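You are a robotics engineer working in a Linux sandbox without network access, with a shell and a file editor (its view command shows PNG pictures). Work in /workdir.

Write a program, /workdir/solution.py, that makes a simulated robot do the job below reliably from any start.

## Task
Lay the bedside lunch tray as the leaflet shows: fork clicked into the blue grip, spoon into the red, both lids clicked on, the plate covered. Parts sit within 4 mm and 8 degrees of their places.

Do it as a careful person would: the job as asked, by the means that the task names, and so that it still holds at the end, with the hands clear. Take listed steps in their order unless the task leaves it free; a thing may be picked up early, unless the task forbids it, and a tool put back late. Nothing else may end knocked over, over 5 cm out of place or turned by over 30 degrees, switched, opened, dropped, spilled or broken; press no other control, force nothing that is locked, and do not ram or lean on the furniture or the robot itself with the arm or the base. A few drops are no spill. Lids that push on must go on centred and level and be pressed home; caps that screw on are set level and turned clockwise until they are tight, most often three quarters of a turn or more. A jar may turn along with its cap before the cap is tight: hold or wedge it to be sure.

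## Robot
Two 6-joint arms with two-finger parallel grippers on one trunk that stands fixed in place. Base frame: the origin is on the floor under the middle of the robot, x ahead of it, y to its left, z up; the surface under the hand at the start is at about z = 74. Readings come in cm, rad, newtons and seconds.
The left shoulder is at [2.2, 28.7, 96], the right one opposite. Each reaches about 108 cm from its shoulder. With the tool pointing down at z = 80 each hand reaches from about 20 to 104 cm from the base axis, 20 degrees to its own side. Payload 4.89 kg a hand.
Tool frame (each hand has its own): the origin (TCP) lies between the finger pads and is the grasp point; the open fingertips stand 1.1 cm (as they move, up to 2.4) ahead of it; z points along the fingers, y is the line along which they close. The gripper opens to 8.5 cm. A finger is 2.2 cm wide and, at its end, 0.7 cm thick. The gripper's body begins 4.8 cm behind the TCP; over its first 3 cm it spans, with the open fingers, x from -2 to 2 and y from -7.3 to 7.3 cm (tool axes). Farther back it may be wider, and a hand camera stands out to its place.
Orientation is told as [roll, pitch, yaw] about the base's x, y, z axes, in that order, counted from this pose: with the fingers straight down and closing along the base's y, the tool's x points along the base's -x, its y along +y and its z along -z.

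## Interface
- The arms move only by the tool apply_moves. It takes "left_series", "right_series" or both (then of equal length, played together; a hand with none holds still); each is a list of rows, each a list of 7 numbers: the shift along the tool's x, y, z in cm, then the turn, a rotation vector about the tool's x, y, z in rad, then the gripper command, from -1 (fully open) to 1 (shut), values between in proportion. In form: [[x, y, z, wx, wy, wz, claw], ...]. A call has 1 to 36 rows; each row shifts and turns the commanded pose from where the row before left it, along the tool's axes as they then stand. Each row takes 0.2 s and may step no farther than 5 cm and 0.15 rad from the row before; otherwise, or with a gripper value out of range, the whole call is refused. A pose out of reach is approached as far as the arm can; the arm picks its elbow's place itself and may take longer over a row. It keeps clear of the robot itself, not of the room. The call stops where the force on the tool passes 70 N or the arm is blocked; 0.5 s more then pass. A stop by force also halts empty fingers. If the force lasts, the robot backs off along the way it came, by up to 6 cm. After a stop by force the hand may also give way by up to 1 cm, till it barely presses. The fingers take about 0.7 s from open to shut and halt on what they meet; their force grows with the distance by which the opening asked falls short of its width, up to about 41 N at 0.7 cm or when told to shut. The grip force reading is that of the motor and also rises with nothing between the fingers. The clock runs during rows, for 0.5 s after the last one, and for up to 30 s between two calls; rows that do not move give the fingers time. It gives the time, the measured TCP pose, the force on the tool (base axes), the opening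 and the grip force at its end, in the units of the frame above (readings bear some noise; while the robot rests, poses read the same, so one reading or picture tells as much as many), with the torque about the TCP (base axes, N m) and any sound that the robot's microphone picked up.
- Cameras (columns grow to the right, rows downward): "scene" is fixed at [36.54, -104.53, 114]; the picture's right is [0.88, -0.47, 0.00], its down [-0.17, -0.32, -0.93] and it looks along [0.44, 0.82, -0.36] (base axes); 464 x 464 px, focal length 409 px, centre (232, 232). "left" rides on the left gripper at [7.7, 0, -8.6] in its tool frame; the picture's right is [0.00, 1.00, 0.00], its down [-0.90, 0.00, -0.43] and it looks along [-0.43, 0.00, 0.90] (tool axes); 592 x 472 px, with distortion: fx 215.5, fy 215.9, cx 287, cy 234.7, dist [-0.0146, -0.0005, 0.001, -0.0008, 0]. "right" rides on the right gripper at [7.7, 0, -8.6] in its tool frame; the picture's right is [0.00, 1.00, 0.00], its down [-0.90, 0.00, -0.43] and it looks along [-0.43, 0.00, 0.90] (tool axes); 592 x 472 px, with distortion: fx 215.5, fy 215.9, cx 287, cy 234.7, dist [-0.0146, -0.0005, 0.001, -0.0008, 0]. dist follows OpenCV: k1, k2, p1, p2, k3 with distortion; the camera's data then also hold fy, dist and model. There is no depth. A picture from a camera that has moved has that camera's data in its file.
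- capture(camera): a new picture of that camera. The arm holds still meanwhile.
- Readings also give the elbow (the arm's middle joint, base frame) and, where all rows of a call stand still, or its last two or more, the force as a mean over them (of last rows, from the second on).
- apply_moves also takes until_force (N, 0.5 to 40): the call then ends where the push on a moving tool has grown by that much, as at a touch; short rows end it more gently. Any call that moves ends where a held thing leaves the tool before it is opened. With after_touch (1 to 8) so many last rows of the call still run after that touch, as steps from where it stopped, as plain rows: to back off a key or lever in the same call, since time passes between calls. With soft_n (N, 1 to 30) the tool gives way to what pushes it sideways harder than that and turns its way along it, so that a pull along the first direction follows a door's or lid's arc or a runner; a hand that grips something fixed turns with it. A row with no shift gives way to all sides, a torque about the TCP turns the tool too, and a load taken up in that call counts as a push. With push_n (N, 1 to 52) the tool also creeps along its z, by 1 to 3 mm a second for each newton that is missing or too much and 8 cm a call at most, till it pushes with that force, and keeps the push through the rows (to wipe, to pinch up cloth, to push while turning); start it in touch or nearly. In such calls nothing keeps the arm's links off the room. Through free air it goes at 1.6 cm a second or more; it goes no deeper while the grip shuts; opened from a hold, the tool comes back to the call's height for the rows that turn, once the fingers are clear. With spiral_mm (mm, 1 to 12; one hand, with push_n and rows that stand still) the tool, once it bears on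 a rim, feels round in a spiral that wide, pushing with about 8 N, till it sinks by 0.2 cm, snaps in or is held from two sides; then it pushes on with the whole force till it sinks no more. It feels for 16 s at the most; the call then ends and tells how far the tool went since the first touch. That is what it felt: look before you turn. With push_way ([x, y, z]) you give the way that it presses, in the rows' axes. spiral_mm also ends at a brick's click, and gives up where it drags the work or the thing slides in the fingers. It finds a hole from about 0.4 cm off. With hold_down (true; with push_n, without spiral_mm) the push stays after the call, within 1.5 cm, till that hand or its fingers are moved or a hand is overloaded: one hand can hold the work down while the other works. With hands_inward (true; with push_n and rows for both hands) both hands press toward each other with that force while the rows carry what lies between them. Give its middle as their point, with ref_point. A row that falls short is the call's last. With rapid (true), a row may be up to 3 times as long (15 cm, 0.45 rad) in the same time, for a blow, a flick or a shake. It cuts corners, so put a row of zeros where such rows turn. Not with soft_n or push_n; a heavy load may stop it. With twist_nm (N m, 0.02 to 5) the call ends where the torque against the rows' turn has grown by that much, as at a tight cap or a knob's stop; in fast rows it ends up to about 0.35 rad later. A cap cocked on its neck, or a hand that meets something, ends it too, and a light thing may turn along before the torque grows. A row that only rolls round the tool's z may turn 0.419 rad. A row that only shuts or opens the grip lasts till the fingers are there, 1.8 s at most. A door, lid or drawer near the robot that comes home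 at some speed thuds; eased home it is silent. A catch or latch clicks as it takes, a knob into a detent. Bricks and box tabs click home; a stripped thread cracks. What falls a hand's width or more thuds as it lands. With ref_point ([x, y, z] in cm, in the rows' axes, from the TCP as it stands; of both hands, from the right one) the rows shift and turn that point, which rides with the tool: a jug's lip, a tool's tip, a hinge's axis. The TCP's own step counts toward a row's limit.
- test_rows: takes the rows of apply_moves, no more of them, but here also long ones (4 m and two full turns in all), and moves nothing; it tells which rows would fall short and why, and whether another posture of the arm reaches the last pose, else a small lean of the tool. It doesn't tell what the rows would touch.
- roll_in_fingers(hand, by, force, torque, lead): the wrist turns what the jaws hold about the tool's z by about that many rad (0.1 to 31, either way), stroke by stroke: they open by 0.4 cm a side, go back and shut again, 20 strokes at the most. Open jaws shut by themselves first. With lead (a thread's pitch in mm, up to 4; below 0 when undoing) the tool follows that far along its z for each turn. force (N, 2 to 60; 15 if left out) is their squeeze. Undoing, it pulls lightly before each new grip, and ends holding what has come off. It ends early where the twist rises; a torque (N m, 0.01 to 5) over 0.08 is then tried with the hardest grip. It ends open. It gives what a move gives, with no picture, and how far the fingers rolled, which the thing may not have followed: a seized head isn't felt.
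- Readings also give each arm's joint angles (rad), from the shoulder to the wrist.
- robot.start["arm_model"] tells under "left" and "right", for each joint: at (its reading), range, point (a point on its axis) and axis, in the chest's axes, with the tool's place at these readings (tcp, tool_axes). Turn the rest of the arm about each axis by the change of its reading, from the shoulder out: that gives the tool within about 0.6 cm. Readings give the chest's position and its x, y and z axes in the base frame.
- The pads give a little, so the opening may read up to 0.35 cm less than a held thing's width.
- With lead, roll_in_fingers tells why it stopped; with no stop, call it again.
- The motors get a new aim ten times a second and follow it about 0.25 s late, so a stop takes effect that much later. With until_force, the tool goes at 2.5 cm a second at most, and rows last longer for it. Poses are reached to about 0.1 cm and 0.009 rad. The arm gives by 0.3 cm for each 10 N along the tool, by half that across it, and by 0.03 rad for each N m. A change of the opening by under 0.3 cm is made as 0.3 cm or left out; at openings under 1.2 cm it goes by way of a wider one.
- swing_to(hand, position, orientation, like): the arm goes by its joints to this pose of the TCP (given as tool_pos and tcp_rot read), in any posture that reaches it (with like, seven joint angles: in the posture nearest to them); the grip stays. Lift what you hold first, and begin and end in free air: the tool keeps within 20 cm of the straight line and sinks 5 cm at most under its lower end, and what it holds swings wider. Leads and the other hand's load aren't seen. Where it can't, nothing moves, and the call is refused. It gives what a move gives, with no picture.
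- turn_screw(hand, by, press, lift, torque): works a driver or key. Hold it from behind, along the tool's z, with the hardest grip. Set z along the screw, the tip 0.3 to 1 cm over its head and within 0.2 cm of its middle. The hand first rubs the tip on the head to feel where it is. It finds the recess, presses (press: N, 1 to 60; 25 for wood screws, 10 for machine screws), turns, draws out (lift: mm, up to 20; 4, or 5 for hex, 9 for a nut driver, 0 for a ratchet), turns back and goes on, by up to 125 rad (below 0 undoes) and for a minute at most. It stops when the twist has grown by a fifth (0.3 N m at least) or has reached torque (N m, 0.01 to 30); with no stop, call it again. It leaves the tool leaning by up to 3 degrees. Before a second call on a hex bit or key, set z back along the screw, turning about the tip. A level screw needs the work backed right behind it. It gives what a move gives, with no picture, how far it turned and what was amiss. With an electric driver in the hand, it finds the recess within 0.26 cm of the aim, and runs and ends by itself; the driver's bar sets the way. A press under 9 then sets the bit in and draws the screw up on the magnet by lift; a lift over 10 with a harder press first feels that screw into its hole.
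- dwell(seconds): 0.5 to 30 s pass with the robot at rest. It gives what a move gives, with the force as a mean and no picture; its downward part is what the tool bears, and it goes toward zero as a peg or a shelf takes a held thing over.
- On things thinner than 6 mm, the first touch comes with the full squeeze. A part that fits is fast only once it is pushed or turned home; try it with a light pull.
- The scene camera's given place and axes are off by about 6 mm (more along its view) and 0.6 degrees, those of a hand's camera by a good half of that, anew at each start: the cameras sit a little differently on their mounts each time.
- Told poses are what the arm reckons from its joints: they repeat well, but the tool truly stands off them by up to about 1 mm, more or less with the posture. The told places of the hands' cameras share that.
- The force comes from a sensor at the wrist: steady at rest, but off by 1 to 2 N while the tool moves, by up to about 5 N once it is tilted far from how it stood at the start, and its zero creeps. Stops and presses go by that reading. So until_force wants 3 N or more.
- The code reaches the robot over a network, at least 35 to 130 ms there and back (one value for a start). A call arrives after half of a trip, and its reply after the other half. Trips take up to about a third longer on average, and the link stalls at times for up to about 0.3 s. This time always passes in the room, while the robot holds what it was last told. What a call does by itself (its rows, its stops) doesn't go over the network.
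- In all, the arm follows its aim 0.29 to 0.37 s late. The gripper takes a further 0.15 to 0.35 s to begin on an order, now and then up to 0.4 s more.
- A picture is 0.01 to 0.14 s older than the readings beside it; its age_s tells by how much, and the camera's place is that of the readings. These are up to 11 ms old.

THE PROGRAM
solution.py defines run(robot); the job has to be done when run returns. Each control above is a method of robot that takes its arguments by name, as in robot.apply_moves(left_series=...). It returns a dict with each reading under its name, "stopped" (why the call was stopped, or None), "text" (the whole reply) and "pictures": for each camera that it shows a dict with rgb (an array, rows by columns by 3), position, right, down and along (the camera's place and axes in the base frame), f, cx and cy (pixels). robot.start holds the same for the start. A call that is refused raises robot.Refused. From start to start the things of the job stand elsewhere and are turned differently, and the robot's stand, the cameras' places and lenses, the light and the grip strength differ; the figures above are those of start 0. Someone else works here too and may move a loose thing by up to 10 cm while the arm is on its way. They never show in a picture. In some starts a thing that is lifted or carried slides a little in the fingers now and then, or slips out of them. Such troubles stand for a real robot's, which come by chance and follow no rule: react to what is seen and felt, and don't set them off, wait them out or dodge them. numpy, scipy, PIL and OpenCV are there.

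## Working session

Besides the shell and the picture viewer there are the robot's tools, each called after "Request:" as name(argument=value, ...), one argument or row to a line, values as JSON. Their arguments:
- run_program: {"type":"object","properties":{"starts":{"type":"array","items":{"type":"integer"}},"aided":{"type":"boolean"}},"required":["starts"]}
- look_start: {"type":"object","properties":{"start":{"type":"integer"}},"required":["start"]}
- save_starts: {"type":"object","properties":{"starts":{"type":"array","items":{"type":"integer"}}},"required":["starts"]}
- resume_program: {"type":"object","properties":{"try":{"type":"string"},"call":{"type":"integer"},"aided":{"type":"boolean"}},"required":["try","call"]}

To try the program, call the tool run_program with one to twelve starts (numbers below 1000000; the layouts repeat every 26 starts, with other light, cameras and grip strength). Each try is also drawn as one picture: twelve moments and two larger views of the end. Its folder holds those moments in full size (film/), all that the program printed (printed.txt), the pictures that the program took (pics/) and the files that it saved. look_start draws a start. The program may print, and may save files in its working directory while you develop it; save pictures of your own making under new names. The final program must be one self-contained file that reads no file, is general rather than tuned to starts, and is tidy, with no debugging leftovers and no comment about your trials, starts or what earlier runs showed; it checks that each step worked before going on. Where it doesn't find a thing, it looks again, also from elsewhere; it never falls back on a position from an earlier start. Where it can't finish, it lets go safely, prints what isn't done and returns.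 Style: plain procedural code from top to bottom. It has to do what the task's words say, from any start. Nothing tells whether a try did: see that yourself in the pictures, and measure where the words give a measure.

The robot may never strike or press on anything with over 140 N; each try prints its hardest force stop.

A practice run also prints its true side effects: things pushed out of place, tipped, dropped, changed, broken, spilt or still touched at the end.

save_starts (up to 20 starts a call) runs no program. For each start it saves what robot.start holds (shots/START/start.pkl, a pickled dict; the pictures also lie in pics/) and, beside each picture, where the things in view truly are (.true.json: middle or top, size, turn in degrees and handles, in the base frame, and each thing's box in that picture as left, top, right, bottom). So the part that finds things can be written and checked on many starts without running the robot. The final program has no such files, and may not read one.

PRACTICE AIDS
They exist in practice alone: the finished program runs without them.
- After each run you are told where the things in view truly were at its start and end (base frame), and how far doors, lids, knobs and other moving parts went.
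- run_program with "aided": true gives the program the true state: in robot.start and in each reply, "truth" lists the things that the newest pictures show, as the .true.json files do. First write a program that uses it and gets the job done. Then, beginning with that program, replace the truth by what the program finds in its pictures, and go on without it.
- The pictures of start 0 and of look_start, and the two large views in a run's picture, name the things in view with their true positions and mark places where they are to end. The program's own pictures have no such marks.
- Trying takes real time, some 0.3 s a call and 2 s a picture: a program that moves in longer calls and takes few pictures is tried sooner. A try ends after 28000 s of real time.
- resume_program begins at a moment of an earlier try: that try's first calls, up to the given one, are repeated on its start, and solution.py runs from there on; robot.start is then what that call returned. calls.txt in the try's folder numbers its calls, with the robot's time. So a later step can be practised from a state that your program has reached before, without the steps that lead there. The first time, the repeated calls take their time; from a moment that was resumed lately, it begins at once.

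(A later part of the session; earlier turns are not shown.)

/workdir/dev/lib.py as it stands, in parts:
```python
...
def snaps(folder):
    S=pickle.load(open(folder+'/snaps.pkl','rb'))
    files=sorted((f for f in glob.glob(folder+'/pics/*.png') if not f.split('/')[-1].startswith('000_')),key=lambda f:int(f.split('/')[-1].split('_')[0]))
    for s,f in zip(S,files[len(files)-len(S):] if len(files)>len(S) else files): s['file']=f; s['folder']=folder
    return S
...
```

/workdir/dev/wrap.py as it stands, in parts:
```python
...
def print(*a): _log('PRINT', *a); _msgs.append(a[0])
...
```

```bash
cd /workdir; sed -n 330,660p src/e_task.py
```

```text
        if not move(hand, aim, 0.6, until_force=4):
            settle(hand, aim)
        if distance(tool(hand), aim) < 0.3 + 1.3 * deeper:
            jaws(hand, spec["squeeze"])
            if (abs(opening(hand) - spec["width"]) < min(0.5, 0.6 * spec["width"])
                    and STATE["reading"][hand + "_grip_force"] > 2):
                in_tool = inv(grasp)
                in_tool[2, 3] = (inv(tool(hand)) @ WORLD[name])[2, 3]
                HELD[hand] = name, in_tool
                STATE["origin"] = WORLD[name] = tool(hand) @ in_tool
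                return hand, end
            jaws(hand, spec["gap"])
        move(hand, backed_off(tool(hand)))
        break
    raise RuntimeError("the %s could not be grasped" % name)


def lift(hand):
    move(hand, pose(z=2.5) @ tool(hand), 1.0)
    recheck_load(hand)


def let_go(hand):
    """Open the fingers a little and draw them back."""
    name, _ = HELD.pop(hand)
    jaws(hand, GRASPS[name]["width"] + 0.8)
    move(hand, backed_off(tool(hand), 0.5), 1.0)
    jaws(hand, GRASPS[name]["gap"])
    move(hand, backed_off(tool(hand), 0.5))


def put(hand, goal, depth):
    """Lower the held part into its place, feeling for the way in, and let go."""
    name = HELD[hand][0]

    def aim(x, y, z):
        return pose(*WORLD["tray"][:3, :3] @ (x, y, z)) @ goal @ inv(HELD[hand][1])

    travel(hand, aim(0, 0, depth + 1.5))
    for x, y in NUDGES:
        view = recheck_load(hand)
        if gone("tray", view):
            raise RuntimeError("the tray is not where it was")
        if name == "card":  # its slot is so narrow that both have to be measured in one picture
            seen, _ = fit("tray", [view], WORLD["tray"], (0.2, 0.2, 0, 0, 0, 0.004), pivot=goal)
            x, y = (x, y) + (seen @ inv(WORLD["tray"]) @ goal - goal)[:3, 3] @ WORLD["tray"][:3, :2]
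        settle(hand, aim(x, y, depth + 0.5))
        move(hand, aim(x, y, -0.7), 0.2, until_force=3)
        if tool(hand)[2, 3] < aim(x, y, 0.3)[2, 3]:
            let_go(hand)
            WORLD[name] = goal
            return
        move(hand, aim(x, y, depth + 1.2), 1.0)
    raise RuntimeError("the %s does not go into its place" % name)


def put_back(hand):
    """Set the held part down where it was taken, or else where it is."""
    try:
        travel(hand, pose(z=2.0) @ STATE["origin"] @ inv(HELD[hand][1]))
    finally:
        if hand in HELD:
            move(hand, pose(z=TABLE - tool(hand)[2, 3]) @ tool(hand), 0.3, until_force=3)
            let_go(hand)


def stopovers(name, clear_of):
    """Places for a part to wait in, likeliest first and away from some other parts."""
    if name in CRADLES:
        yield goal_of(name) @ BORE[1], STEPS[name][2]
    spots = np.array([(x, y, TABLE) for x in range(-6, 30, 3) for y in range(-48, 49, 3)]) + WORLD["tray"][:3, 3] * [1, 0, 0]
    room = norm(np.concatenate(SOLIDS[name]) - middle(name), axis=1).max() + 1.5
    around_spots = spots[:, None] + np.concatenate([ring(radius, 0.1) for radius in np.linspace(0, room, 6)])
    spots = spots[headroom(relief("left", skip=[name])[2:3], around_spots)[0] > 0]
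    for other in clear_of:
        spots = spots[norm(spots - middle(other, WORLD[other]), axis=1) > room + 12]
    spots = spots[np.argsort(norm(spots - (WORLD[name] + goal_of(name))[:3, 3] / 2, axis=1))]
    upright = [way for way in postures(name) if way[2, 2] > 0.9 and name != "card"]
    lying = [pose(yaw=yaw) @ postures(name)[-1] for yaw in range(0, 360, 45) if name in TOPPLING]
    for ways in (upright[::len(upright) // 4 + 1], lying):
        for spot in spots[:36:9]:
            for way in ways:
                yield pose(*spot) @ way, 0.3


def carry(name, goal, depth):
    """Take a part, set it down at a goal and see where it has come to rest."""
    hand, end = take(name, goal)
    lift(hand)
    put(hand, end, depth)
    recheck(name, photograph(hand))
    return hand


def set_aside(name, clear_of=()):
    """Set a part down on a free spot from which one grasp takes it to its place; tell whether there was a way."""
    for stop, depth in stopovers(name, clear_of):
        if plan(name, WORLD[name], stop) and (clear_of or plan(name, stop, goal_of(name))):
            park(carry(name, lambda: stop, depth))
            return True
    return False


def make_way(name):
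    """If no single grasp takes a part to its place, set it aside, or else a loose neighbour that hems it in."""
    if plan(name, WORLD[name], goal_of(name)) or set_aside(name):
        return
    points = {part: place(WORLD[part], np.concatenate(SOLIDS[part])[::3]) for part in WORLD.keys() & STEPS.keys() - {*LAID}}
    gaps = sorted((norm(points[part][:, None] - points[name], axis=2).min(), part) for part in points if part != name)
    if not any(gap < 7 and set_aside(part, [name]) for gap, part in gaps):
        raise RuntimeError("no hand can take the %s" % name)
    make_way(name)


def hold_tray(hand, clear_of):
    """Press the tray onto the table with closed fingertips, out of the other hand's way."""
    maps = relief(hand, extra=clear_of)
    spots = np.array([(u, v, FLOOR + 1.0) for u in range(-16, 17, 2) for v in range(-9, 6, 2)])
    ways = [pose(yaw=yaw * SIDE[hand], pitch=-lean) @ DOWN @ pose(z=-tip_ahead(0))
            for yaw in (-90, -60, -30) for lean in (20, 30, 40)]
    tools = np.array([pose(*tip) @ way for tip in place(WORLD["tray"], spots) for way in ways])
    costs = approach_strain(hand, pose(z=-0.5) @ tools, 0.0, maps)
    costs += 0.1 * norm(tools[:, :2, 3] - tool(OTHER[hand])[:2, 3], axis=1)
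    if not np.isfinite(costs.min()):
        raise RuntimeError("no room to hold the tray")
    end = tools[costs.argmin()]
    jaws(hand, 0.0)
    travel(hand, backed_off(end))
    move(hand, end)
    if not move(hand, pose(z=-1.4) @ end, 0.2, until_force=4):
        raise RuntimeError("the tray is not felt")
    send(hand, np.zeros((5, 6)), push_n=30, push_way=[float(k) for k in -end[2, :3]], hold_down=True)


def push_till_click(hand, way, most, length):
    """Push in small steps along a direction; tell whether it clicked within that force and length."""
    rest, clicks = np.array(STATE["reading"][hand + "_wrist_force"]), STATE["clicks"]
    row = np.r_[0.12 * way @ tool(hand)[:3, :3], 0, 0, 0]
    for _ in range(int(length / 0.12)):
        send(hand, [row])
        force = (rest - STATE["reading"][hand + "_wrist_force"]) @ way
        if STATE["clicks"] > clicks or force > most:
            break
    send(hand, [-row * force / 6])
    return STATE["clicks"] > clicks


def thread(hand, name):
    """Bring the held cutlery's handle into the mouth of its grip and slide it in till it meets the catch."""
    grip, _, depth = STEPS[name]

    def aim(x, y, z):
        return goal_of(name) @ pose(x, y, z) @ inv(HELD[hand][1])

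    travel(hand, aim(0, depth + 1.5, 1.0))
    hold_tray(OTHER[hand], arm_pieces(hand, aim(0, 0, 0)))
    for x, z in NUDGES[:14]:
        recheck(grip, recheck_load(hand))
        settle(hand, aim(x, depth + 0.6, 1.5 * z))
        move(hand, aim(x, 0.5, 1.5 * z), 0.3, until_force=4)
        if distance(tool(hand), aim(0, 0, 0)) < depth - 1.6:
            return
        move(hand, aim(x, depth + 1.2, 1.5 * z), 0.5)
    raise RuntimeError("the %s does not go into its grip" % name)


def insert(name):
    """Click a piece of cutlery into its grip while the other hand holds the tray."""
    x, y, z = (inv(goal_of(name)) @ WORLD[name])[:3, 3]
    started = np.hypot(x, z) < 0.7 and -1 < y < 3.5 and angle(WORLD[name][:3, 1], goal_of(name)[:3, 1]) < 12
    if not started:
        make_way(name)
    hand, _ = take(name, lambda: WORLD[name] if started else goal_of(name))
    if started:
        hold_tray(OTHER[hand], arm_pieces(hand, tool(hand)))
    else:
        lift(hand)
        thread(hand, name)
    clicked = push_till_click(hand, -goal_of(name)[:3, 1], 28, 6.0)
    let_go(hand)
    move(OTHER[hand], pose(z=2.0) @ backed_off(tool(OTHER[hand])))
    view = photograph(hand)
    recheck(STEPS[name][0], view)
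    if not clicked:
        raise RuntimeError("the %s did not click into its grip" % name)
    WORLD[name] = goal_of(name)


def rolled(name, views):
    """Measure by how many degrees a piece of cutlery is rolled about the axis of its grip."""
    axis = pose(*middle(name))
    frame, grade = best(fit(name, views, goal_of(name) @ axis @ pose(pitch=turn) @ inv(axis), (0.1, 0.2, 0, 0, 0.15, 0.02))
                        for turn in range(0, 360, 30))
    if grade < FOUND:
        raise RuntimeError("the %s is not seen in its grip" % name)
    return np.degrees(untwist(inv(goal_of(name)) @ frame)[4])


def roll_grip(name, turn):
    """Roll a grip in its cradle, stroke by stroke, and the cutlery with it."""
    strokes = int(abs(turn) / 37) + 1
    axis, width = goal_of(name) @ pose(0, -6.4, 0.12), 3.4
    choices = []
    for hand in SIDE:
        maps = relief(hand, skip=[*CUTLERY, *CRADLES])
        for yaw in (90, -90):
            tools = np.array([axis @ pose(pitch=share * turn / strokes) @ pose(yaw=yaw) @ DOWN
                              @ pose(z=0.6 - tip_ahead(width)) for share in (-0.5, 0, 0.5)])
            choices.append((approach_strain(hand, tools, width, maps).sum(), hand, tools))
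    cost, hand, tools = min(choices, key=lambda choice: choice[0])
    if not np.isfinite(cost):
        raise RuntimeError("no hand can turn the %s" % name)
    park(OTHER[hand])
    jaws(hand, width)
    travel(hand, backed_off(tools[1]))
    settle(hand, pose(z=2.5) @ tools[1])
    move(hand, tools[1], 0.5, until_force=4)
    for _ in range(strokes):
        settle(hand, tools[0])
        jaws(hand, 0.0)
        follow(hand, [tool(hand), *pose(z=0.4) @ tools], 0.5)
        move(hand, pose(z=-0.2) @ tools[2], 0.2, until_force=3)
        jaws(hand, width)
    move(hand, tools[1])
    move(hand, backed_off(tools[1]))
    park(hand)


def level_cutlery():
    """See that fork and spoon lie level and the right way up, and make them if they do not."""
    for _ in range(5):
        views = look_round((goal_of("fork") + goal_of("spoon"))[:3, 3] / 2, 20)
        rolls = {name: rolled(name, views) for name in CUTLERY if name in LAID}
        name = max(rolls, key=lambda part: abs(rolls[part]))
        if abs(rolls[name]) < 4:
            return
        for hand in SIDE:
            park(hand)
        roll_grip(name, -rolls[name])
    raise RuntimeError("the cutlery does not lie level")


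def press_lid(name):
    """Press a lid home with a fingertip on either side of its knob or spout."""
    height, drop = LIDS[name]
    width = 3.4
    turns = (0, 180) if name == "spout lid" else range(0, 360, 15)
    tools = np.array([WORLD[name] @ pose(z=height + 0.4, yaw=90 + yaw) @ DOWN @ pose(z=-tip_ahead(width)) for yaw in turns])
    for hand in sorted(SIDE, key=lambda side: distance(tool(side), WORLD[name])):
        costs = approach_strain(hand, tools, width, relief(hand, skip=[name]))
        if np.isfinite(costs.min()):
            break
        park(hand)
    else:
        raise RuntimeError("the %s cannot be reached" % name)
    end = tools[costs.argmin()]
    park(OTHER[hand])
    jaws(hand, width)
    travel(hand, pose(z=4.0) @ end)
    settle(hand, end)
    clicked = push_till_click(hand, np.array([0, 0, -1.0]), 52, 3.6)
    move(hand, backed_off(end), 1.0)
    if not clicked:
        raise RuntimeError("the %s did not click on" % name)
    WORLD[name] = WORLD[name] @ pose(z=-drop)


def lay(name, again):
    """Do one step of the leaflet; on a later attempt, first see where things have got to."""
    for hand in list(HELD):
        put_back(hand)
    if name in WORLD and on_top(name) and not set_aside(on_top(name)):
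        raise RuntimeError("the %s cannot be taken off" % on_top(name))
    if again or name not in WORLD:
        search(name)
    if again:
        inspect()
    for hand in SIDE:
        park(hand)
    if name in CUTLERY:
        return insert(name)
    if misplaced(name) > 1 or name in LIDS and again > 2:
        make_way(name)
        carry(name, lambda: goal_of(name), STEPS[name][2])
        if misplaced(name) > 0.8:
            raise RuntimeError("the %s is not quite in its place" % name)
    if name in LIDS:
        press_lid(name)


def attempt(step, *arguments):
    """Run a step and tell whether it worked."""
    try:
        step(*arguments)
    except RuntimeError as problem:
        print("%.0f s: %s" % (STATE["reading"]["t"], problem))
        return False
    return True


def lay_all(tries):
    """Work through the steps that are still to do, each as soon as what it rests on is laid."""
    while True:
        due = [name for name, (base, _, _) in STEPS.items()
               if name not in LAID and base in LAID + ["tray"] and tries[name] < 8]
        if not due:
            return
        tries[due[0]] += 1
        if attempt(lay, due[0], tries[due[0]] - 1):
            LAID.append(due[0])
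            if due[0] in ("spoon", "beaker"):
                attempt(inspect)
            if due[0] == "spoon":
                attempt(level_cutlery)


def run(robot):
    begin(robot)
    if attempt(survey) or attempt(survey):
        tries = dict.fromkeys(STEPS, 0)
        for _ in range(3):
            lay_all(tries)
            for hand in list(HELD):
                attempt(put_back, hand)
            laid = len(LAID)
            if attempt(inspect) and len(LAID) == laid:
                break
    for hand in SIDE:
        attempt(park, hand)
    left_over = [name for name in STEPS if name not in LAID or misplaced(name) > 1]
    print("not done: " + ", ".join(left_over) if left_over else "the tray is laid")
```

```bash
cd /workdir; cat runs/025_start135/printed.txt | tail -40; cat dev/wrap.py; cat dev/lib.py | head -120
```

```text
10 problems; not done: pot, cup, card, plate, cover, bowl, bowl lid, holder, beaker, spout lid cpu 203


# ---- development logging
import pickle as _pk, time as _tm, traceback as _tb, inspect as _ins, warnings as _wn, random as _rd
_wn.simplefilter('ignore')
np.set_printoptions(suppress=True, precision=2, linewidth=200)
_L = open('log.txt', 'w'); _S = []; _depth = [0]; _T = {}; _done = set(); _msgs = []
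_INJECT = globals().get('_INJECT', {})
def _log(*a): _L.write(' '.join(map(str, ('%6.1f' % STATE.get('reading', {}).get('t', 0), '  ' * _depth[0]) + a)) + '\n'); _L.flush()
_print = print
def print(*a): _log('PRINT', *a); _msgs.append(a[0])
_TN = {'tray': 'bedside tray', 'plate': 'lipped plate', 'cover': 'plate cover', 'bowl': 'pea soup bowl', 'bowl lid': 'soup bowl lid', 'holder': 'two-handled holder', 'pot': 'peach dessert pot', 'cup': 'tablet cup', 'beaker': 'feeding beaker', 'card': 'diet card', 'spout lid': 'spout lid', 'fork': 'short fork', 'spoon': 'short spoon', 'blue grip': 'weighted grip', 'red grip': 'weighted grip'}
def _cmp(n):
    T = [t for t in (STATE['robot'].last or {}).get('truth') or [] if t['name'] == _TN.get(n)]
    if not T or n not in WORLD: return ''
    P = np.concatenate(SOLIDS[n]); c = place(WORLD[n], (P.min(0) + P.max(0))[None] / 2)[0]
    t = min(T, key=lambda t: norm(c - t['centre']))
    return 'ERR %s %s tilt %.0f/%s yaw %.0f/%s' % (n, c - t['centre'], angle(WORLD[n][:3, 1 if n in CUTLERY else 2], (0, 0, 1)), t['tilt'], heading(WORLD[n]), t['yaw'])
def _fmt(x):
    if isinstance(x, np.ndarray) and x.shape == (4, 4):
        return '<%.2f %.2f %.2f|%.0f %.0f %.0f>' % (*x[:3, 3], *Rotation.from_matrix(x[:3, :3]).as_euler('ZYX', degrees=True))
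    if isinstance(x, (tuple, list)): return '(' + ', '.join(_fmt(y) for y in x[:4]) + (' ..' if len(x) > 4 else '') + ')'
    if isinstance(x, dict): return 'v%s' % x.get('id')
    if isinstance(x, (float, np.floating)): return '%.2f' % x
    return 'f' if callable(x) else str(x)[:60]
def _wrap(n, head):
    f = globals()[n]
    def g(*a, **k):
        if head: _log('>', n, _fmt(a))
        _depth[0] += 1; t0 = _tm.process_time()
        try: r = f(*a, **k)
        except Exception as e:
            _depth[0] -= 1; _log('!', n, repr(e)); raise
        _depth[0] -= 1
        if n == 'fit' and _ins.currentframe().f_back.f_code.co_name == 'find' or n == 'gone' and not r: return r
        e = _cmp(a[0]) if n in ('recheck', 'search') else _cmp(HELD[a[0]][0]) if n == 'recheck_load' else _cmp('tray') if n in ('inspect', 'survey') else ''
        if not head or r is not None or e: _log('=', n, _fmt(a[:1]) if not head else '', '->', _fmt(r), e, '%.0fs' % (_tm.process_time() - t0) if _tm.process_time() - t0 > 5 else '')
        return r
    globals()[n] = g
class _Robot:
    def __init__(s, r): s.r = r; s.start = r.start; s.n = 0; s.last = None; s.Refused = r.Refused
    def capture(s, camera):
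        s.n += 1; r = s.r.capture(camera=camera); s.last = r
        return r
    def apply_moves(s, **k):
        s.n += 1; h = 'left' if 'left_series' in k else 'right'; rows = k[h + '_series']
        if h in HELD and len(rows) > 6 and HELD[h][0] not in _done and 'travel' in [f.function for f in _ins.stack(0)]:
            n = HELD[h][0]; _done.add(n)
            if _rd.random() < _INJECT.get(n, 0):
                i = _rd.randrange(0, len(rows) - 4); rows = [list(x) for x in rows[:i + 4]]; k[h + '_series'] = rows
                for x in rows[i:]: x[6] = max(-1, 1 - (GRASPS[n]['width'] + 2.0) / 4.25)
                _log('INJECT', n, i)
        r = s.r.apply_moves(**k); extra = ' '.join('%s=%s' % (a[:5], b) for a, b in k.items() if 'series' not in a and 'way' not in a)
        _log('.%d' % s.n, h[0], len(rows), extra, np.array(r[h + '_tool_pos']), 'F', np.array(r[h + '_wrist_force']), 'w', r[h + '_grip_width'], 'g', r[h + '_grip_force'], r.get('heard') or '', (r['stopped'] or '').split(': ', 1)[-1][:45], '' if r['stopped'] or 'short' not in r['text'] and 'meet' not in r['text'] else r['text'][:300].replace('\n', ' '))
        return r
_photo = photograph
def photograph(hand):
    v = _photo(hand); R = STATE['robot']; v['id'] = R.n; fr = _ins.stack(0)
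    tag = '/'.join('%s:%s' % (f.function, f.frame.f_locals.get('name', '')) for f in fr[1:] if f.function not in ('g', 'run') and f.frame.f_globals is globals())
    _S.append(dict(id=R.n, hand=hand, tag=tag, line=fr[1].lineno, pic={k: x for k, x in R.last['pictures'][hand].items() if k != 'rgb'}, truth=R.last.get('truth'),
                   reading={k: x for k, x in STATE['reading'].items() if k not in ('pictures', 'arm_model', 'truth', 'text')}, world=dict(WORLD), held=dict(HELD), laid=list(LAID), mount=dict(STATE['mount']),
                   claw=dict(STATE['claw']), origin=STATE.get('origin')))
    _log('photo', R.n, hand, tag.split('/')[0])
    return v
for _n in ('lay', 'take', 'put', 'thread', 'hold_tray', 'press_lid', 'search', 'survey', 'push_till_click', 'put_back', 'inspect', 'set_aside', 'level_cutlery', 'roll_grip', 'make_way'):
    if _n in globals(): _wrap(_n, True)
for _n in ('plan', 'fit', 'find', 'recheck', 'recheck_load', 'gone', 'right_way_round', 'misplaced', 'rolled'): _wrap(_n, False)
_run = run
def run(robot):
    try: _run(_Robot(robot))
    except Exception as e:
        _log(_tb.format_exc()); _print('CRASH', repr(e))
    finally:
        _pk.dump(_S, open('snaps.pkl', 'wb')); _print(len(_msgs) - 1, 'problems;', *_msgs[-1:], 'cpu %.0f' % _tm.process_time())
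import sys,time,glob,pickle,os; os.environ['OMP_NUM_THREADS']='1'; sys.path[:0]=['/workdir','/workdir/dev']
import tw
exec(compile(''.join(open(f'/workdir/src/{n}.py').read() for n in('a_model','b_plan','c_move','d_see','e_task')),'SRC','exec'))
np.set_printoptions(suppress=True,linewidth=200,precision=3)
class Rep:
    def capture(s,camera): return dict(pictures={camera:s.p})
def reset():
    STATE.clear(); WORLD.clear(); HELD.clear(); LAID.clear()
    STATE.update(robot=Rep(),tried=[],claw={},shoulder={h:np.array([6,42.*s,96]) for h,s in SIDE.items()},mount={h:np.eye(4) for h in SIDE})
def view_of(snap):
    p,t,l,h=snap[:4]; STATE['robot'].p=p; STATE['reading']=l; v=photograph(h); v['rgb']=p['rgb']; v['truth']=t; return v
def snaps(folder):
    S=pickle.load(open(folder+'/snaps.pkl','rb'))
    files=sorted((f for f in glob.glob(folder+'/pics/*.png') if not f.split('/')[-1].startswith('000_')),key=lambda f:int(f.split('/')[-1].split('_')[0]))
    for s,f in zip(S,files[len(files)-len(S):] if len(files)>len(S) else files): s['file']=f; s['folder']=folder
    return S
def restore(s):
    reset(); WORLD.update(s['world']); HELD.update(s['held']); LAID.extend(s['laid']); STATE['mount']=dict(s['mount'])
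    return load_view(s)
def load_view(s):
    p=dict(s['pic']); p['rgb']=cv2.imread(s['file'])[:,:,::-1].copy()
    v=view_of((p,s['truth'],s['reading'],s['hand'])); v['id']=s['id']; return v
def draw(v,items,scale=2,box=None,gain=1.3,hidden=None,text=None):
    im=np.clip(cv2.resize(v['rgb'][:,:,::-1],None,fx=scale,fy=scale,interpolation=cv2.INTER_CUBIC)*gain,0,255).astype(np.uint8); allp=[]
    if hidden is not None: im[cv2.resize(hidden,None,fx=scale,fy=scale,interpolation=0)>900,0]=160
    for n,f in items:
        P=sample(outline(n,f,v)+(RIDGES if n=='tray' else []),spacing_for(n,60))[0]; uv=project(v,place(f,P)); allp.append(uv)
        for x,y in ((uv+.5)*scale-.5).round().astype(int):
            if 0<=x<im.shape[1] and 0<=y<im.shape[0]: cv2.circle(im,(int(x),int(y)),1,(0,255,0),-1)
    if box:
        c=np.clip(np.median(allp[0],0)*scale,box//2,[im.shape[1]-box//2,im.shape[0]-box//2]).astype(int); im=im[c[1]-box//2:c[1]+box//2,c[0]-box//2:c[0]+box//2].copy()
    if text: cv2.putText(im,text,(4,14),0,.45,(0,255,255))
    return im
from view import grid
def wrap(a,p=360): return (a+p/2)%p-p/2
TN={v:k for k,v in tw.NAMES.items()}; TN.update({'blue grip':'weighted grip','red grip':'weighted grip'})
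def centre(n,f):
    P=np.concatenate(SOLIDS[n]); return place(f,(P.min(0)+P.max(0))[None]/2)[0]
def drawm(v,n,f,scale=3,box=520,text=''):
    hid=screen(v,n); im=draw(v,[],scale); P,found,w,across=match(n,v,hid,f,sample(outline(n,f,v),spacing_for(n,50)),.05,False); U=project(v,place(f,P)); off=((U-found)*across).sum(1)
    for p,o,ww in zip(U,off,w): cv2.circle(im,tuple(((p+.5)*scale-.5).round().astype(int)),2,(0,255,0) if ww*np.exp(-.5*o*o)>.45 else (0,0,255),-1)
    c=np.clip(project(v,centre(n,f)[None])[0]*scale,box//2,[im.shape[1]-box//2,im.shape[0]-box//2]).astype(int); im=im[c[1]-box//2:c[1]+box//2,c[0]-box//2:c[0]+box//2].copy()
    cv2.putText(im,text,(4,14),0,.5,(0,255,255)); return im
```

```bash
cd /workdir; grep -n PRINT runs/025_start135/log.txt; grep -n "lay (card" runs/025_start135/log.txt | head; cat dev/t_zoom.py; cat dev/hook1.py
```

```text
215: 230.0  PRINT 230 s: the red grip fell from the fingers
449: 465.5  PRINT 466 s: the spoon fell from the fingers
820: 812.2  PRINT 812 s: the card fell from the fingers
898: 896.5  PRINT 896 s: the card could not be grasped
976: 990.5  PRINT 990 s: the card could not be grasped
1055:1082.0  PRINT 1082 s: the card could not be grasped
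1137:1176.3  PRINT 1176 s: the card could not be grasped
1318:1294.5  PRINT 1294 s: no hand can take the card
1403:1364.5  PRINT 1364 s: no hand can take the card
1487:1432.8  PRINT 1433 s: no hand can take the card
1512:1464.1  PRINT not done: pot, cup, card, plate, cover, bowl, bowl lid, holder, beaker, spout lid
752: 769.2  > lay (card, 0)
821: 812.2  > lay (card, 1)
899: 896.5  > lay (card, 2)
977: 990.5  > lay (card, 3)
1056:1082.0  > lay (card, 4)
1138:1176.3  > lay (card, 5)
1319:1294.5  > lay (card, 6)
1404:1364.5  > lay (card, 7)
from lib import *
ims=[]
for a in sys.argv[1:]:
    d,i,n,*o=a.split(':'); s={s['id']:s for s in snaps('../runs/'+d)}[int(i)]; v=restore(s)
    f=WORLD[n] if n in WORLD else None
    T=[t for t in s['truth'] or [] if t['name']==TN[n]]
    c=centre(n,f) if f is not None and 't' not in o else np.array(T[0]['centre'])
    sc=3; box=480
    im=draw(v,[(n,f)] if f is not None and 'd' in o else [],sc,gain=1.15)
    p=np.clip(project(v,c[None])[0]*sc,box//2,[im.shape[1]-box//2,im.shape[0]-box//2]).astype(int); im=im[p[1]-box//2:p[1]+box//2,p[0]-box//2:p[0]+box//2].copy()
    cv2.putText(im,a,(4,14),0,.5,(0,255,255)); ims.append(im)
grid(ims,3 if len(ims)!=4 else 2)
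_INJECT = {"blue grip": 0.6, "red grip": 0.6, "fork": 0.3, "spoon": 0.5}
_lay_all = lay_all; _level = level_cutlery
def lay_all(tries):
    for n in STEPS:
        if n not in ("blue grip", "red grip", "fork", "spoon", "card"): tries[n] = 8
        elif tries[n] == 0 and n not in LAID: tries[n] = 0
    _lay_all(tries)
def level_cutlery():
    import random
    _level()
    n = random.choice(CUTLERY); a = random.choice((180, 180, 12, -12))
    _log('INJECT roll', n, a)
    for hand in SIDE: park(hand)
    roll_grip(n, a)
    _level()
```

```bash
cd /workdir; sed -n '790,976p' runs/025_start135/log.txt | grep -vE "= (find|fit)" | cut -c1-190
```

```text
 797.0      = recheck_load (left) -> v369 ERR card [-0.04  0.1  -0.05] tilt 2/2 yaw -90/-90.0 
 797.0      .370 l 2  [89.4   4.4  80.52] F [-1.1 -1.   1.7] w 6.0 g 20.4   
 798.4      .371 l 2  [89.5   4.48 80.55] F [-1.3 -1.   1.4] w 6.0 g 21.1   
 799.5      .372 l 2  [89.48  4.36 80.49] F [-1.1 -1.6  1.2] w 6.0 g 21.0   
 800.6      .373 l 12 until=3 [89.48  4.36 80.01] F [-0.9 -0.5  2.6] w 6.0 g 20.6  the force on the tool changed by as much as w 
 802.3      .374 l 3  [89.47  4.47 81.23] F [-0.9 -1.1  0.5] w 6.0 g 20.2   
 803.6        photo 375 left recheck_load:
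 803.6      = recheck_load (left) -> v375 ERR card [-0.07  0.06 -0.08] tilt 0/1 yaw -90/-89.0 
 803.6      .376 l 2  [89.45  4.46 80.49] F [-0.7 -1.2  1.1] w 6.0 g 20.1   
 804.9      .377 l 12 until=3 [89.48  4.45 79.99] F [-1.3 -0.6  3.1] w 6.0 g 20.3  the force on the tool changed by as much as w 
 806.5      .378 l 3  [89.47  4.42 81.24] F [-1.1 -0.7  1. ] w 6.0 g 20.0   
 807.8        photo 379 left recheck_load:
 807.8      = recheck_load (left) -> v379 ERR card [-0.09  0.12 -0.08] tilt 0/1 yaw -90/-89.0 
 807.8      .380 l 2  [89.46  4.32 80.5 ] F [-1.6 -1.3  1.3] w 6.0 g 20.5   
 809.2      .381 l 12 until=3 [89.48  4.29 79.97] F [-1.3 -0.3  2.2] w 6.0 g 20.5  the force on the tool changed by as much as w 
 810.9      .382 l 3  [89.49  4.27 81.28] F [-1.3 -0.9  0.8] w 5.69 g 0.0  the held thing left the tool; the commanded p 
 812.2    ! put RuntimeError('the card fell from the fingers')
 812.2  ! lay RuntimeError('the card fell from the fingers')
 812.2  PRINT 812 s: the card fell from the fingers
 812.2  > lay (card, 1)
 812.2    > search (card)
 812.2      .383 l 2  [89.49  4.27 81.28] F [-1.3 -0.7  0.6] w 8.52 g 0.1   
 813.9      .384 l 5  [84.96  4.35 95.03] F [-1.  -0.5  0.7] w 8.52 g 0.0   
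 815.7      photo 385 left look_at:
 815.7      .386 l 12  [88.36  8.97 94.82] F [-1.3 -0.1 -0.1] w 8.52 g 0.1   
 819.0      photo 387 left look_at:
 819.0      .388 l 7  [83.26  8.94 93.92] F [-2.  -0.5  0.9] w 8.52 g 0.1   
 821.3      photo 389 left look_at:
 821.3      .390 l 12  [83.1  -0.17 93.87] F [-0.5 -0.4  1.9] w 8.52 g 0.0   
 824.6      photo 391 left look_at:
 824.6      .392 l 7  [85.9   5.19 87.12] F [-1.6 -1.1  1.2] w 8.52 g 0.1   
 830.1      photo 393 left look_at:
 830.1      .394 l 13  [86.15  5.46 87.28] F [-0.9  1.1  0.5] w 8.52 g 0.1   
 833.6      photo 395 left look_at:
 833.6      .396 l 24  [86.14  4.97 87.22] F [ 0.1 -0.3  1.2] w 8.52 g 0.0   
 839.3      photo 397 left look_at:
 839.3      .398 l 18  [84.22  6.57 87.  ] F [-2.6 -0.7  2.2] w 8.52 g 0.1   
 843.8      photo 399 left look_at:
 843.8      = right_way_round (card) -> <88.68 5.36 74.92|-86 2 88>  
 843.8    = search  -> None ERR card [0.09 0.08 0.13] tilt 88/90 yaw -86/-86.0 
 843.8    > inspect ()
 843.8      .400 l 17  [ 46.15  50.13 102.91] F [ 0.5  0.5 -0.1] w 8.52 g 0.2   
 849.0      .401 r 14  [ 75.37 -10.02  92.14] F [-1.6 -0.2  1.2] w 8.52 g 0.1   
 853.4      photo 402 right look_at:
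 853.4      .403 r 12  [ 78.44 -14.1   92.1 ] F [-2.   0.3 -0.1] w 8.52 g 0.0   
 857.6      photo 404 right look_at:
 857.6      .405 r 23  [78.44 -6.07 92.1 ] F [-1.1 -0.5  1.2] w 8.52 g 0.0   
 863.3      photo 406 right look_at:
 863.3      .407 r 33  [ 81.54 -11.61  92.41] F [-1.4  0.2 -0.4] w 8.52 g 0.0   
 870.8      photo 408 right look_at:
 870.8    = inspect  -> None ERR tray [ 0.03 -0.05 -0.05] tilt 0/0 yaw -90/-90.0 
 870.8    .409 r 22  [ 45.97 -49.93 103.14] F [-1.5  0.  -0.1] w 8.52 g 0.0   
 876.9    = misplaced (card) -> 14.59  
 876.9    > make_way (card)
 876.9      = plan (card) -> (right, <-0.05 2.38 4.65|-90 -50 180>, 0.30, <89.52 4.46 74.70|90 0 0>)  
 876.9    > take (card, f)
 876.9      = plan (card) -> (right, <-0.05 2.38 4.65|-90 -50 180>, 0.30, <89.52 4.46 74.70|90 0 0>)  
 876.9      .410 r 18  [ 82.09   5.02 101.07] F [-1.8 -0.4  0.7] w 8.52 g 0.1   
 882.0      photo 411 right look_at:
 882.0      .412 r 2  [ 82.1    4.99 101.07] F [-1.7 -0.3  0.5] w 7.63 g 0.0   
 883.8      .413 r 8  [82.03  4.92 84.3 ] F [-1.8 -0.3  1.7] w 7.63 g 0.0   
 886.2      photo 414 right take:card
 886.2      = recheck (card) -> 0.13 ERR card [ 0.16 -0.01  0.13] tilt 88/90 yaw -85/-86.0 
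 886.2      .415 r 2  [82.49  4.67 82.94] F [-2.1 -0.2  1.8] w 7.63 g 0.1   
 887.7      photo 416 right take:card
 887.7      = recheck (card) -> 0.04 ERR card [ 0.18 -0.02  0.13] tilt 88/90 yaw -85/-86.0 
 887.7      .417 r 11 until=4 [84.3   4.87 77.22] F [-2.  -0.3  1.9] w 7.63 g 0.1   
 891.5      .418 r 2  [84.29  4.87 77.34] F [-2.1 -0.3  3.9] w 5.28 g 0.4  the held thing left the tool; the commanded p 
 893.1      .419 r 2  [84.28  4.86 77.36] F [-2.1 -0.5  1.6] w 7.61 g 0.0   
 894.8      .420 r 5  [82.16  4.59 84.1 ] F [-1.7 -0.3  1.6] w 7.61 g 0.1   
 896.5    ! take RuntimeError('the card could not be grasped')
 896.5  ! lay RuntimeError('the card could not be grasped')
 896.5  PRINT 896 s: the card could not be grasped
 896.5  > lay (card, 2)
 896.5    > search (card)
 896.5      .421 r 19  [ 45.99 -49.96 103.  ] F [-1.2  0.   0. ] w 7.61 g 0.0   
 901.1      .422 l 16  [81.59  5.05 95.  ] F [-1.4 -1.4  1. ] w 8.52 g 0.0   
 905.2      photo 423 left look_at:
 905.2      .424 l 12  [85.15  9.59 94.95] F [-2.1 -0.2 -0.5] w 8.52 g 0.0   
 908.5      photo 425 left look_at:
 908.5      .426 l 8  [79.81  9.64 93.84] F [-2.3 -1.7  0.8] w 8.52 g 0.1   
 911.0      photo 427 left look_at:
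 911.0      .428 l 12  [79.76  0.49 93.82] F [-0.3 -1.4  1.7] w 8.52 g 0.1   
 914.4      photo 429 left look_at:
 914.4      .430 l 7  [85.92  5.49 87.21] F [-1.5 -1.2  1.2] w 8.52 g 0.0   
 920.2      photo 431 left look_at:
 920.2      .432 l 13  [86.1   5.82 87.26] F [-2.6  0.4  0.5] w 8.52 g 0.0   
 923.7      photo 433 left look_at:
 923.7      .434 l 24  [86.16  5.15 87.18] F [ 1.2 -1.   1.1] w 8.52 g 0.0   
 929.4      photo 435 left look_at:
 929.4      .436 l 18  [84.14  6.78 87.01] F [-2.5 -1.1  1.5] w 8.52 g 0.1   
 934.2      photo 437 left look_at:
 934.2      = right_way_round (card) -> <88.65 5.50 74.95|-89 2 88>  
 934.2    = search  -> None ERR card [0.15 0.06 0.15] tilt 88/90 yaw -89/-89.0 5s
 934.2    > inspect ()
 934.2      .438 l 17  [ 45.94  49.86 103.22] F [ 0.1 -0.7  0.8] w 8.52 g 0.0   
 939.5      .439 r 2  [ 46.   -49.97 103.01] F [-1.2 -0.1 -0.1] w 8.47 g 0.1   
 941.0      .440 r 14  [ 75.55 -10.18  91.95] F [-1.8 -0.9  1.2] w 8.47 g 0.0   
 944.5      photo 441 right look_at:
 944.5      .442 r 12  [ 78.42 -14.03  92.17] F [-1.7 -0.3  0.3] w 8.47 g 0.0   
 947.9      photo 443 right look_at:
 947.9      .444 r 23  [78.49 -6.1  92.07] F [-1.4 -0.5  1.2] w 8.47 g 0.1   
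 953.4      photo 445 right look_at:
 953.4      .446 r 33  [ 81.5  -11.68  92.4 ] F [-1.4  0.2 -0.6] w 8.47 g 0.1   
 960.9      photo 447 right look_at:
 960.9    = inspect  -> None ERR tray [ 0.02 -0.06 -0.05] tilt 0/0 yaw -90/-90.0 
 960.9    .448 r 22  [ 45.92 -49.91 103.3 ] F [-1.7  0.  -0.4] w 8.47 g 0.1   
 967.0    = misplaced (card) -> 14.62  
 967.0    > make_way (card)
 967.0      = plan (card) -> (right, <-0.06 2.35 4.64|90 50 180>, 0.30, <89.51 4.45 74.70|90 0 0>)  
 967.0    > take (card, f)
 967.0      = plan (card) -> (right, <-0.06 2.35 4.64|90 50 180>, 0.30, <89.51 4.45 74.70|90 0 0>)  
 967.0      .449 r 18  [ 82.11   5.15 101.1 ] F [-2.2 -0.4  1.1] w 8.47 g 0.2   
 971.9      photo 450 right look_at:
 971.9      .451 r 2  [ 82.11   5.12 101.1 ] F [-2.2 -0.5  1. ] w 7.61 g 0.0   
 973.6      .452 r 29  [81.92  5.27 84.28] F [-2.2 -0.1  2. ] w 7.61 g 0.1   
 980.1      photo 453 right take:card
 980.1      = recheck (card) -> 0.14 ERR card [ 0.09 -0.06  0.15] tilt 88/90 yaw -89/-89.0 
 980.1      .454 r 2  [82.38  5.19 82.92] F [-2.3 -0.3  1.7] w 7.61 g 0.1   
 981.6      photo 455 right take:card
 981.6      = recheck (card) -> 0.01 ERR card [ 0.09 -0.06  0.15] tilt 88/90 yaw -89/-89.0 
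 981.6      .456 r 10 until=4 [84.01  5.23 77.5 ] F [-2.2 -0.4  2.4] w 7.61 g 0.0  the force on the tool changed by as much as w 
 985.6      .457 r 2  [83.91  5.33 77.49] F [-1.8 -0.1  1.7] w 5.69 g 0.2   
 987.1      .458 r 2  [83.92  5.33 77.5 ] F [-2.  -0.2  2.2] w 7.61 g 0.1   
 988.8      .459 r 5  [81.79  5.19 84.27] F [-1.9 -0.2  1.8] w 7.61 g 0.0   
 990.5    ! take RuntimeError('the card could not be grasped')
 990.5  ! lay RuntimeError('the card could not be grasped')
 990.5  PRINT 990 s: the card could not be grasped
```

```bash
cd /workdir/dev; python t_zoom.py "025_start135:393:card" "025_start135:395:card" "025_start135:397:card" "025_start135:414:card" "025_start135:416:card:d" "025_start135:455:card:d"; python - <<'E'
from lib import *
S={s['id']:s for s in snaps('../runs/025_start135')}
for i in (379,385,393,416,423,455):
    print(i,[t for t in S[i]['truth'] if t['name']=='diet card'])
print([t for t in S[393]['truth'] if 'tray' in t['name']])
E
```

```text
379 [{'name': 'diet card', 'centre': [89.7, 4.4, 79.7], 'size': [6.0, 0.4, 5.0], 'yaw': -89.0, 'tilt': 1, 'foot_top_z': [77.1, 82.2]}]
385 [{'name': 'diet card', 'centre': [86.1, 5.1, 74.9], 'size': [6.0, 0.4, 5.0], 'yaw': -86.0, 'tilt': 90, 'foot_top_z': [74.7, 75.1]}]
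393 [{'name': 'diet card', 'centre': [86.1, 5.1, 74.9], 'size': [6.0, 0.4, 5.0], 'yaw': -86.0, 'tilt': 90, 'foot_top_z': [74.7, 75.1]}]
416 [{'name': 'diet card', 'centre': [86.1, 5.1, 74.9], 'size': [6.0, 0.4, 5.0], 'yaw': -86.0, 'tilt': 90, 'foot_top_z': [74.7, 75.1]}]
423 [{'name': 'diet card', 'centre': [86.0, 5.4, 74.9], 'size': [6.0, 0.4, 5.0], 'yaw': -89.0, 'tilt': 90, 'foot_top_z': [74.7, 75.1]}]
455 [{'name': 'diet card', 'centre': [86.0, 5.4, 74.9], 'size': [6.0, 0.4, 5.0], 'yaw': -89.0, 'tilt': 90, 'foot_top_z': [74.7, 75.1]}]
[{'name': 'bedside tray', 'centre': [79.5, -10.0, 75.5], 'size': [40.0, 28.0, 2.9], 'yaw': -90.0, 'tilt': 0, 'foot_top_z': [74.0, 76.9]}]
```

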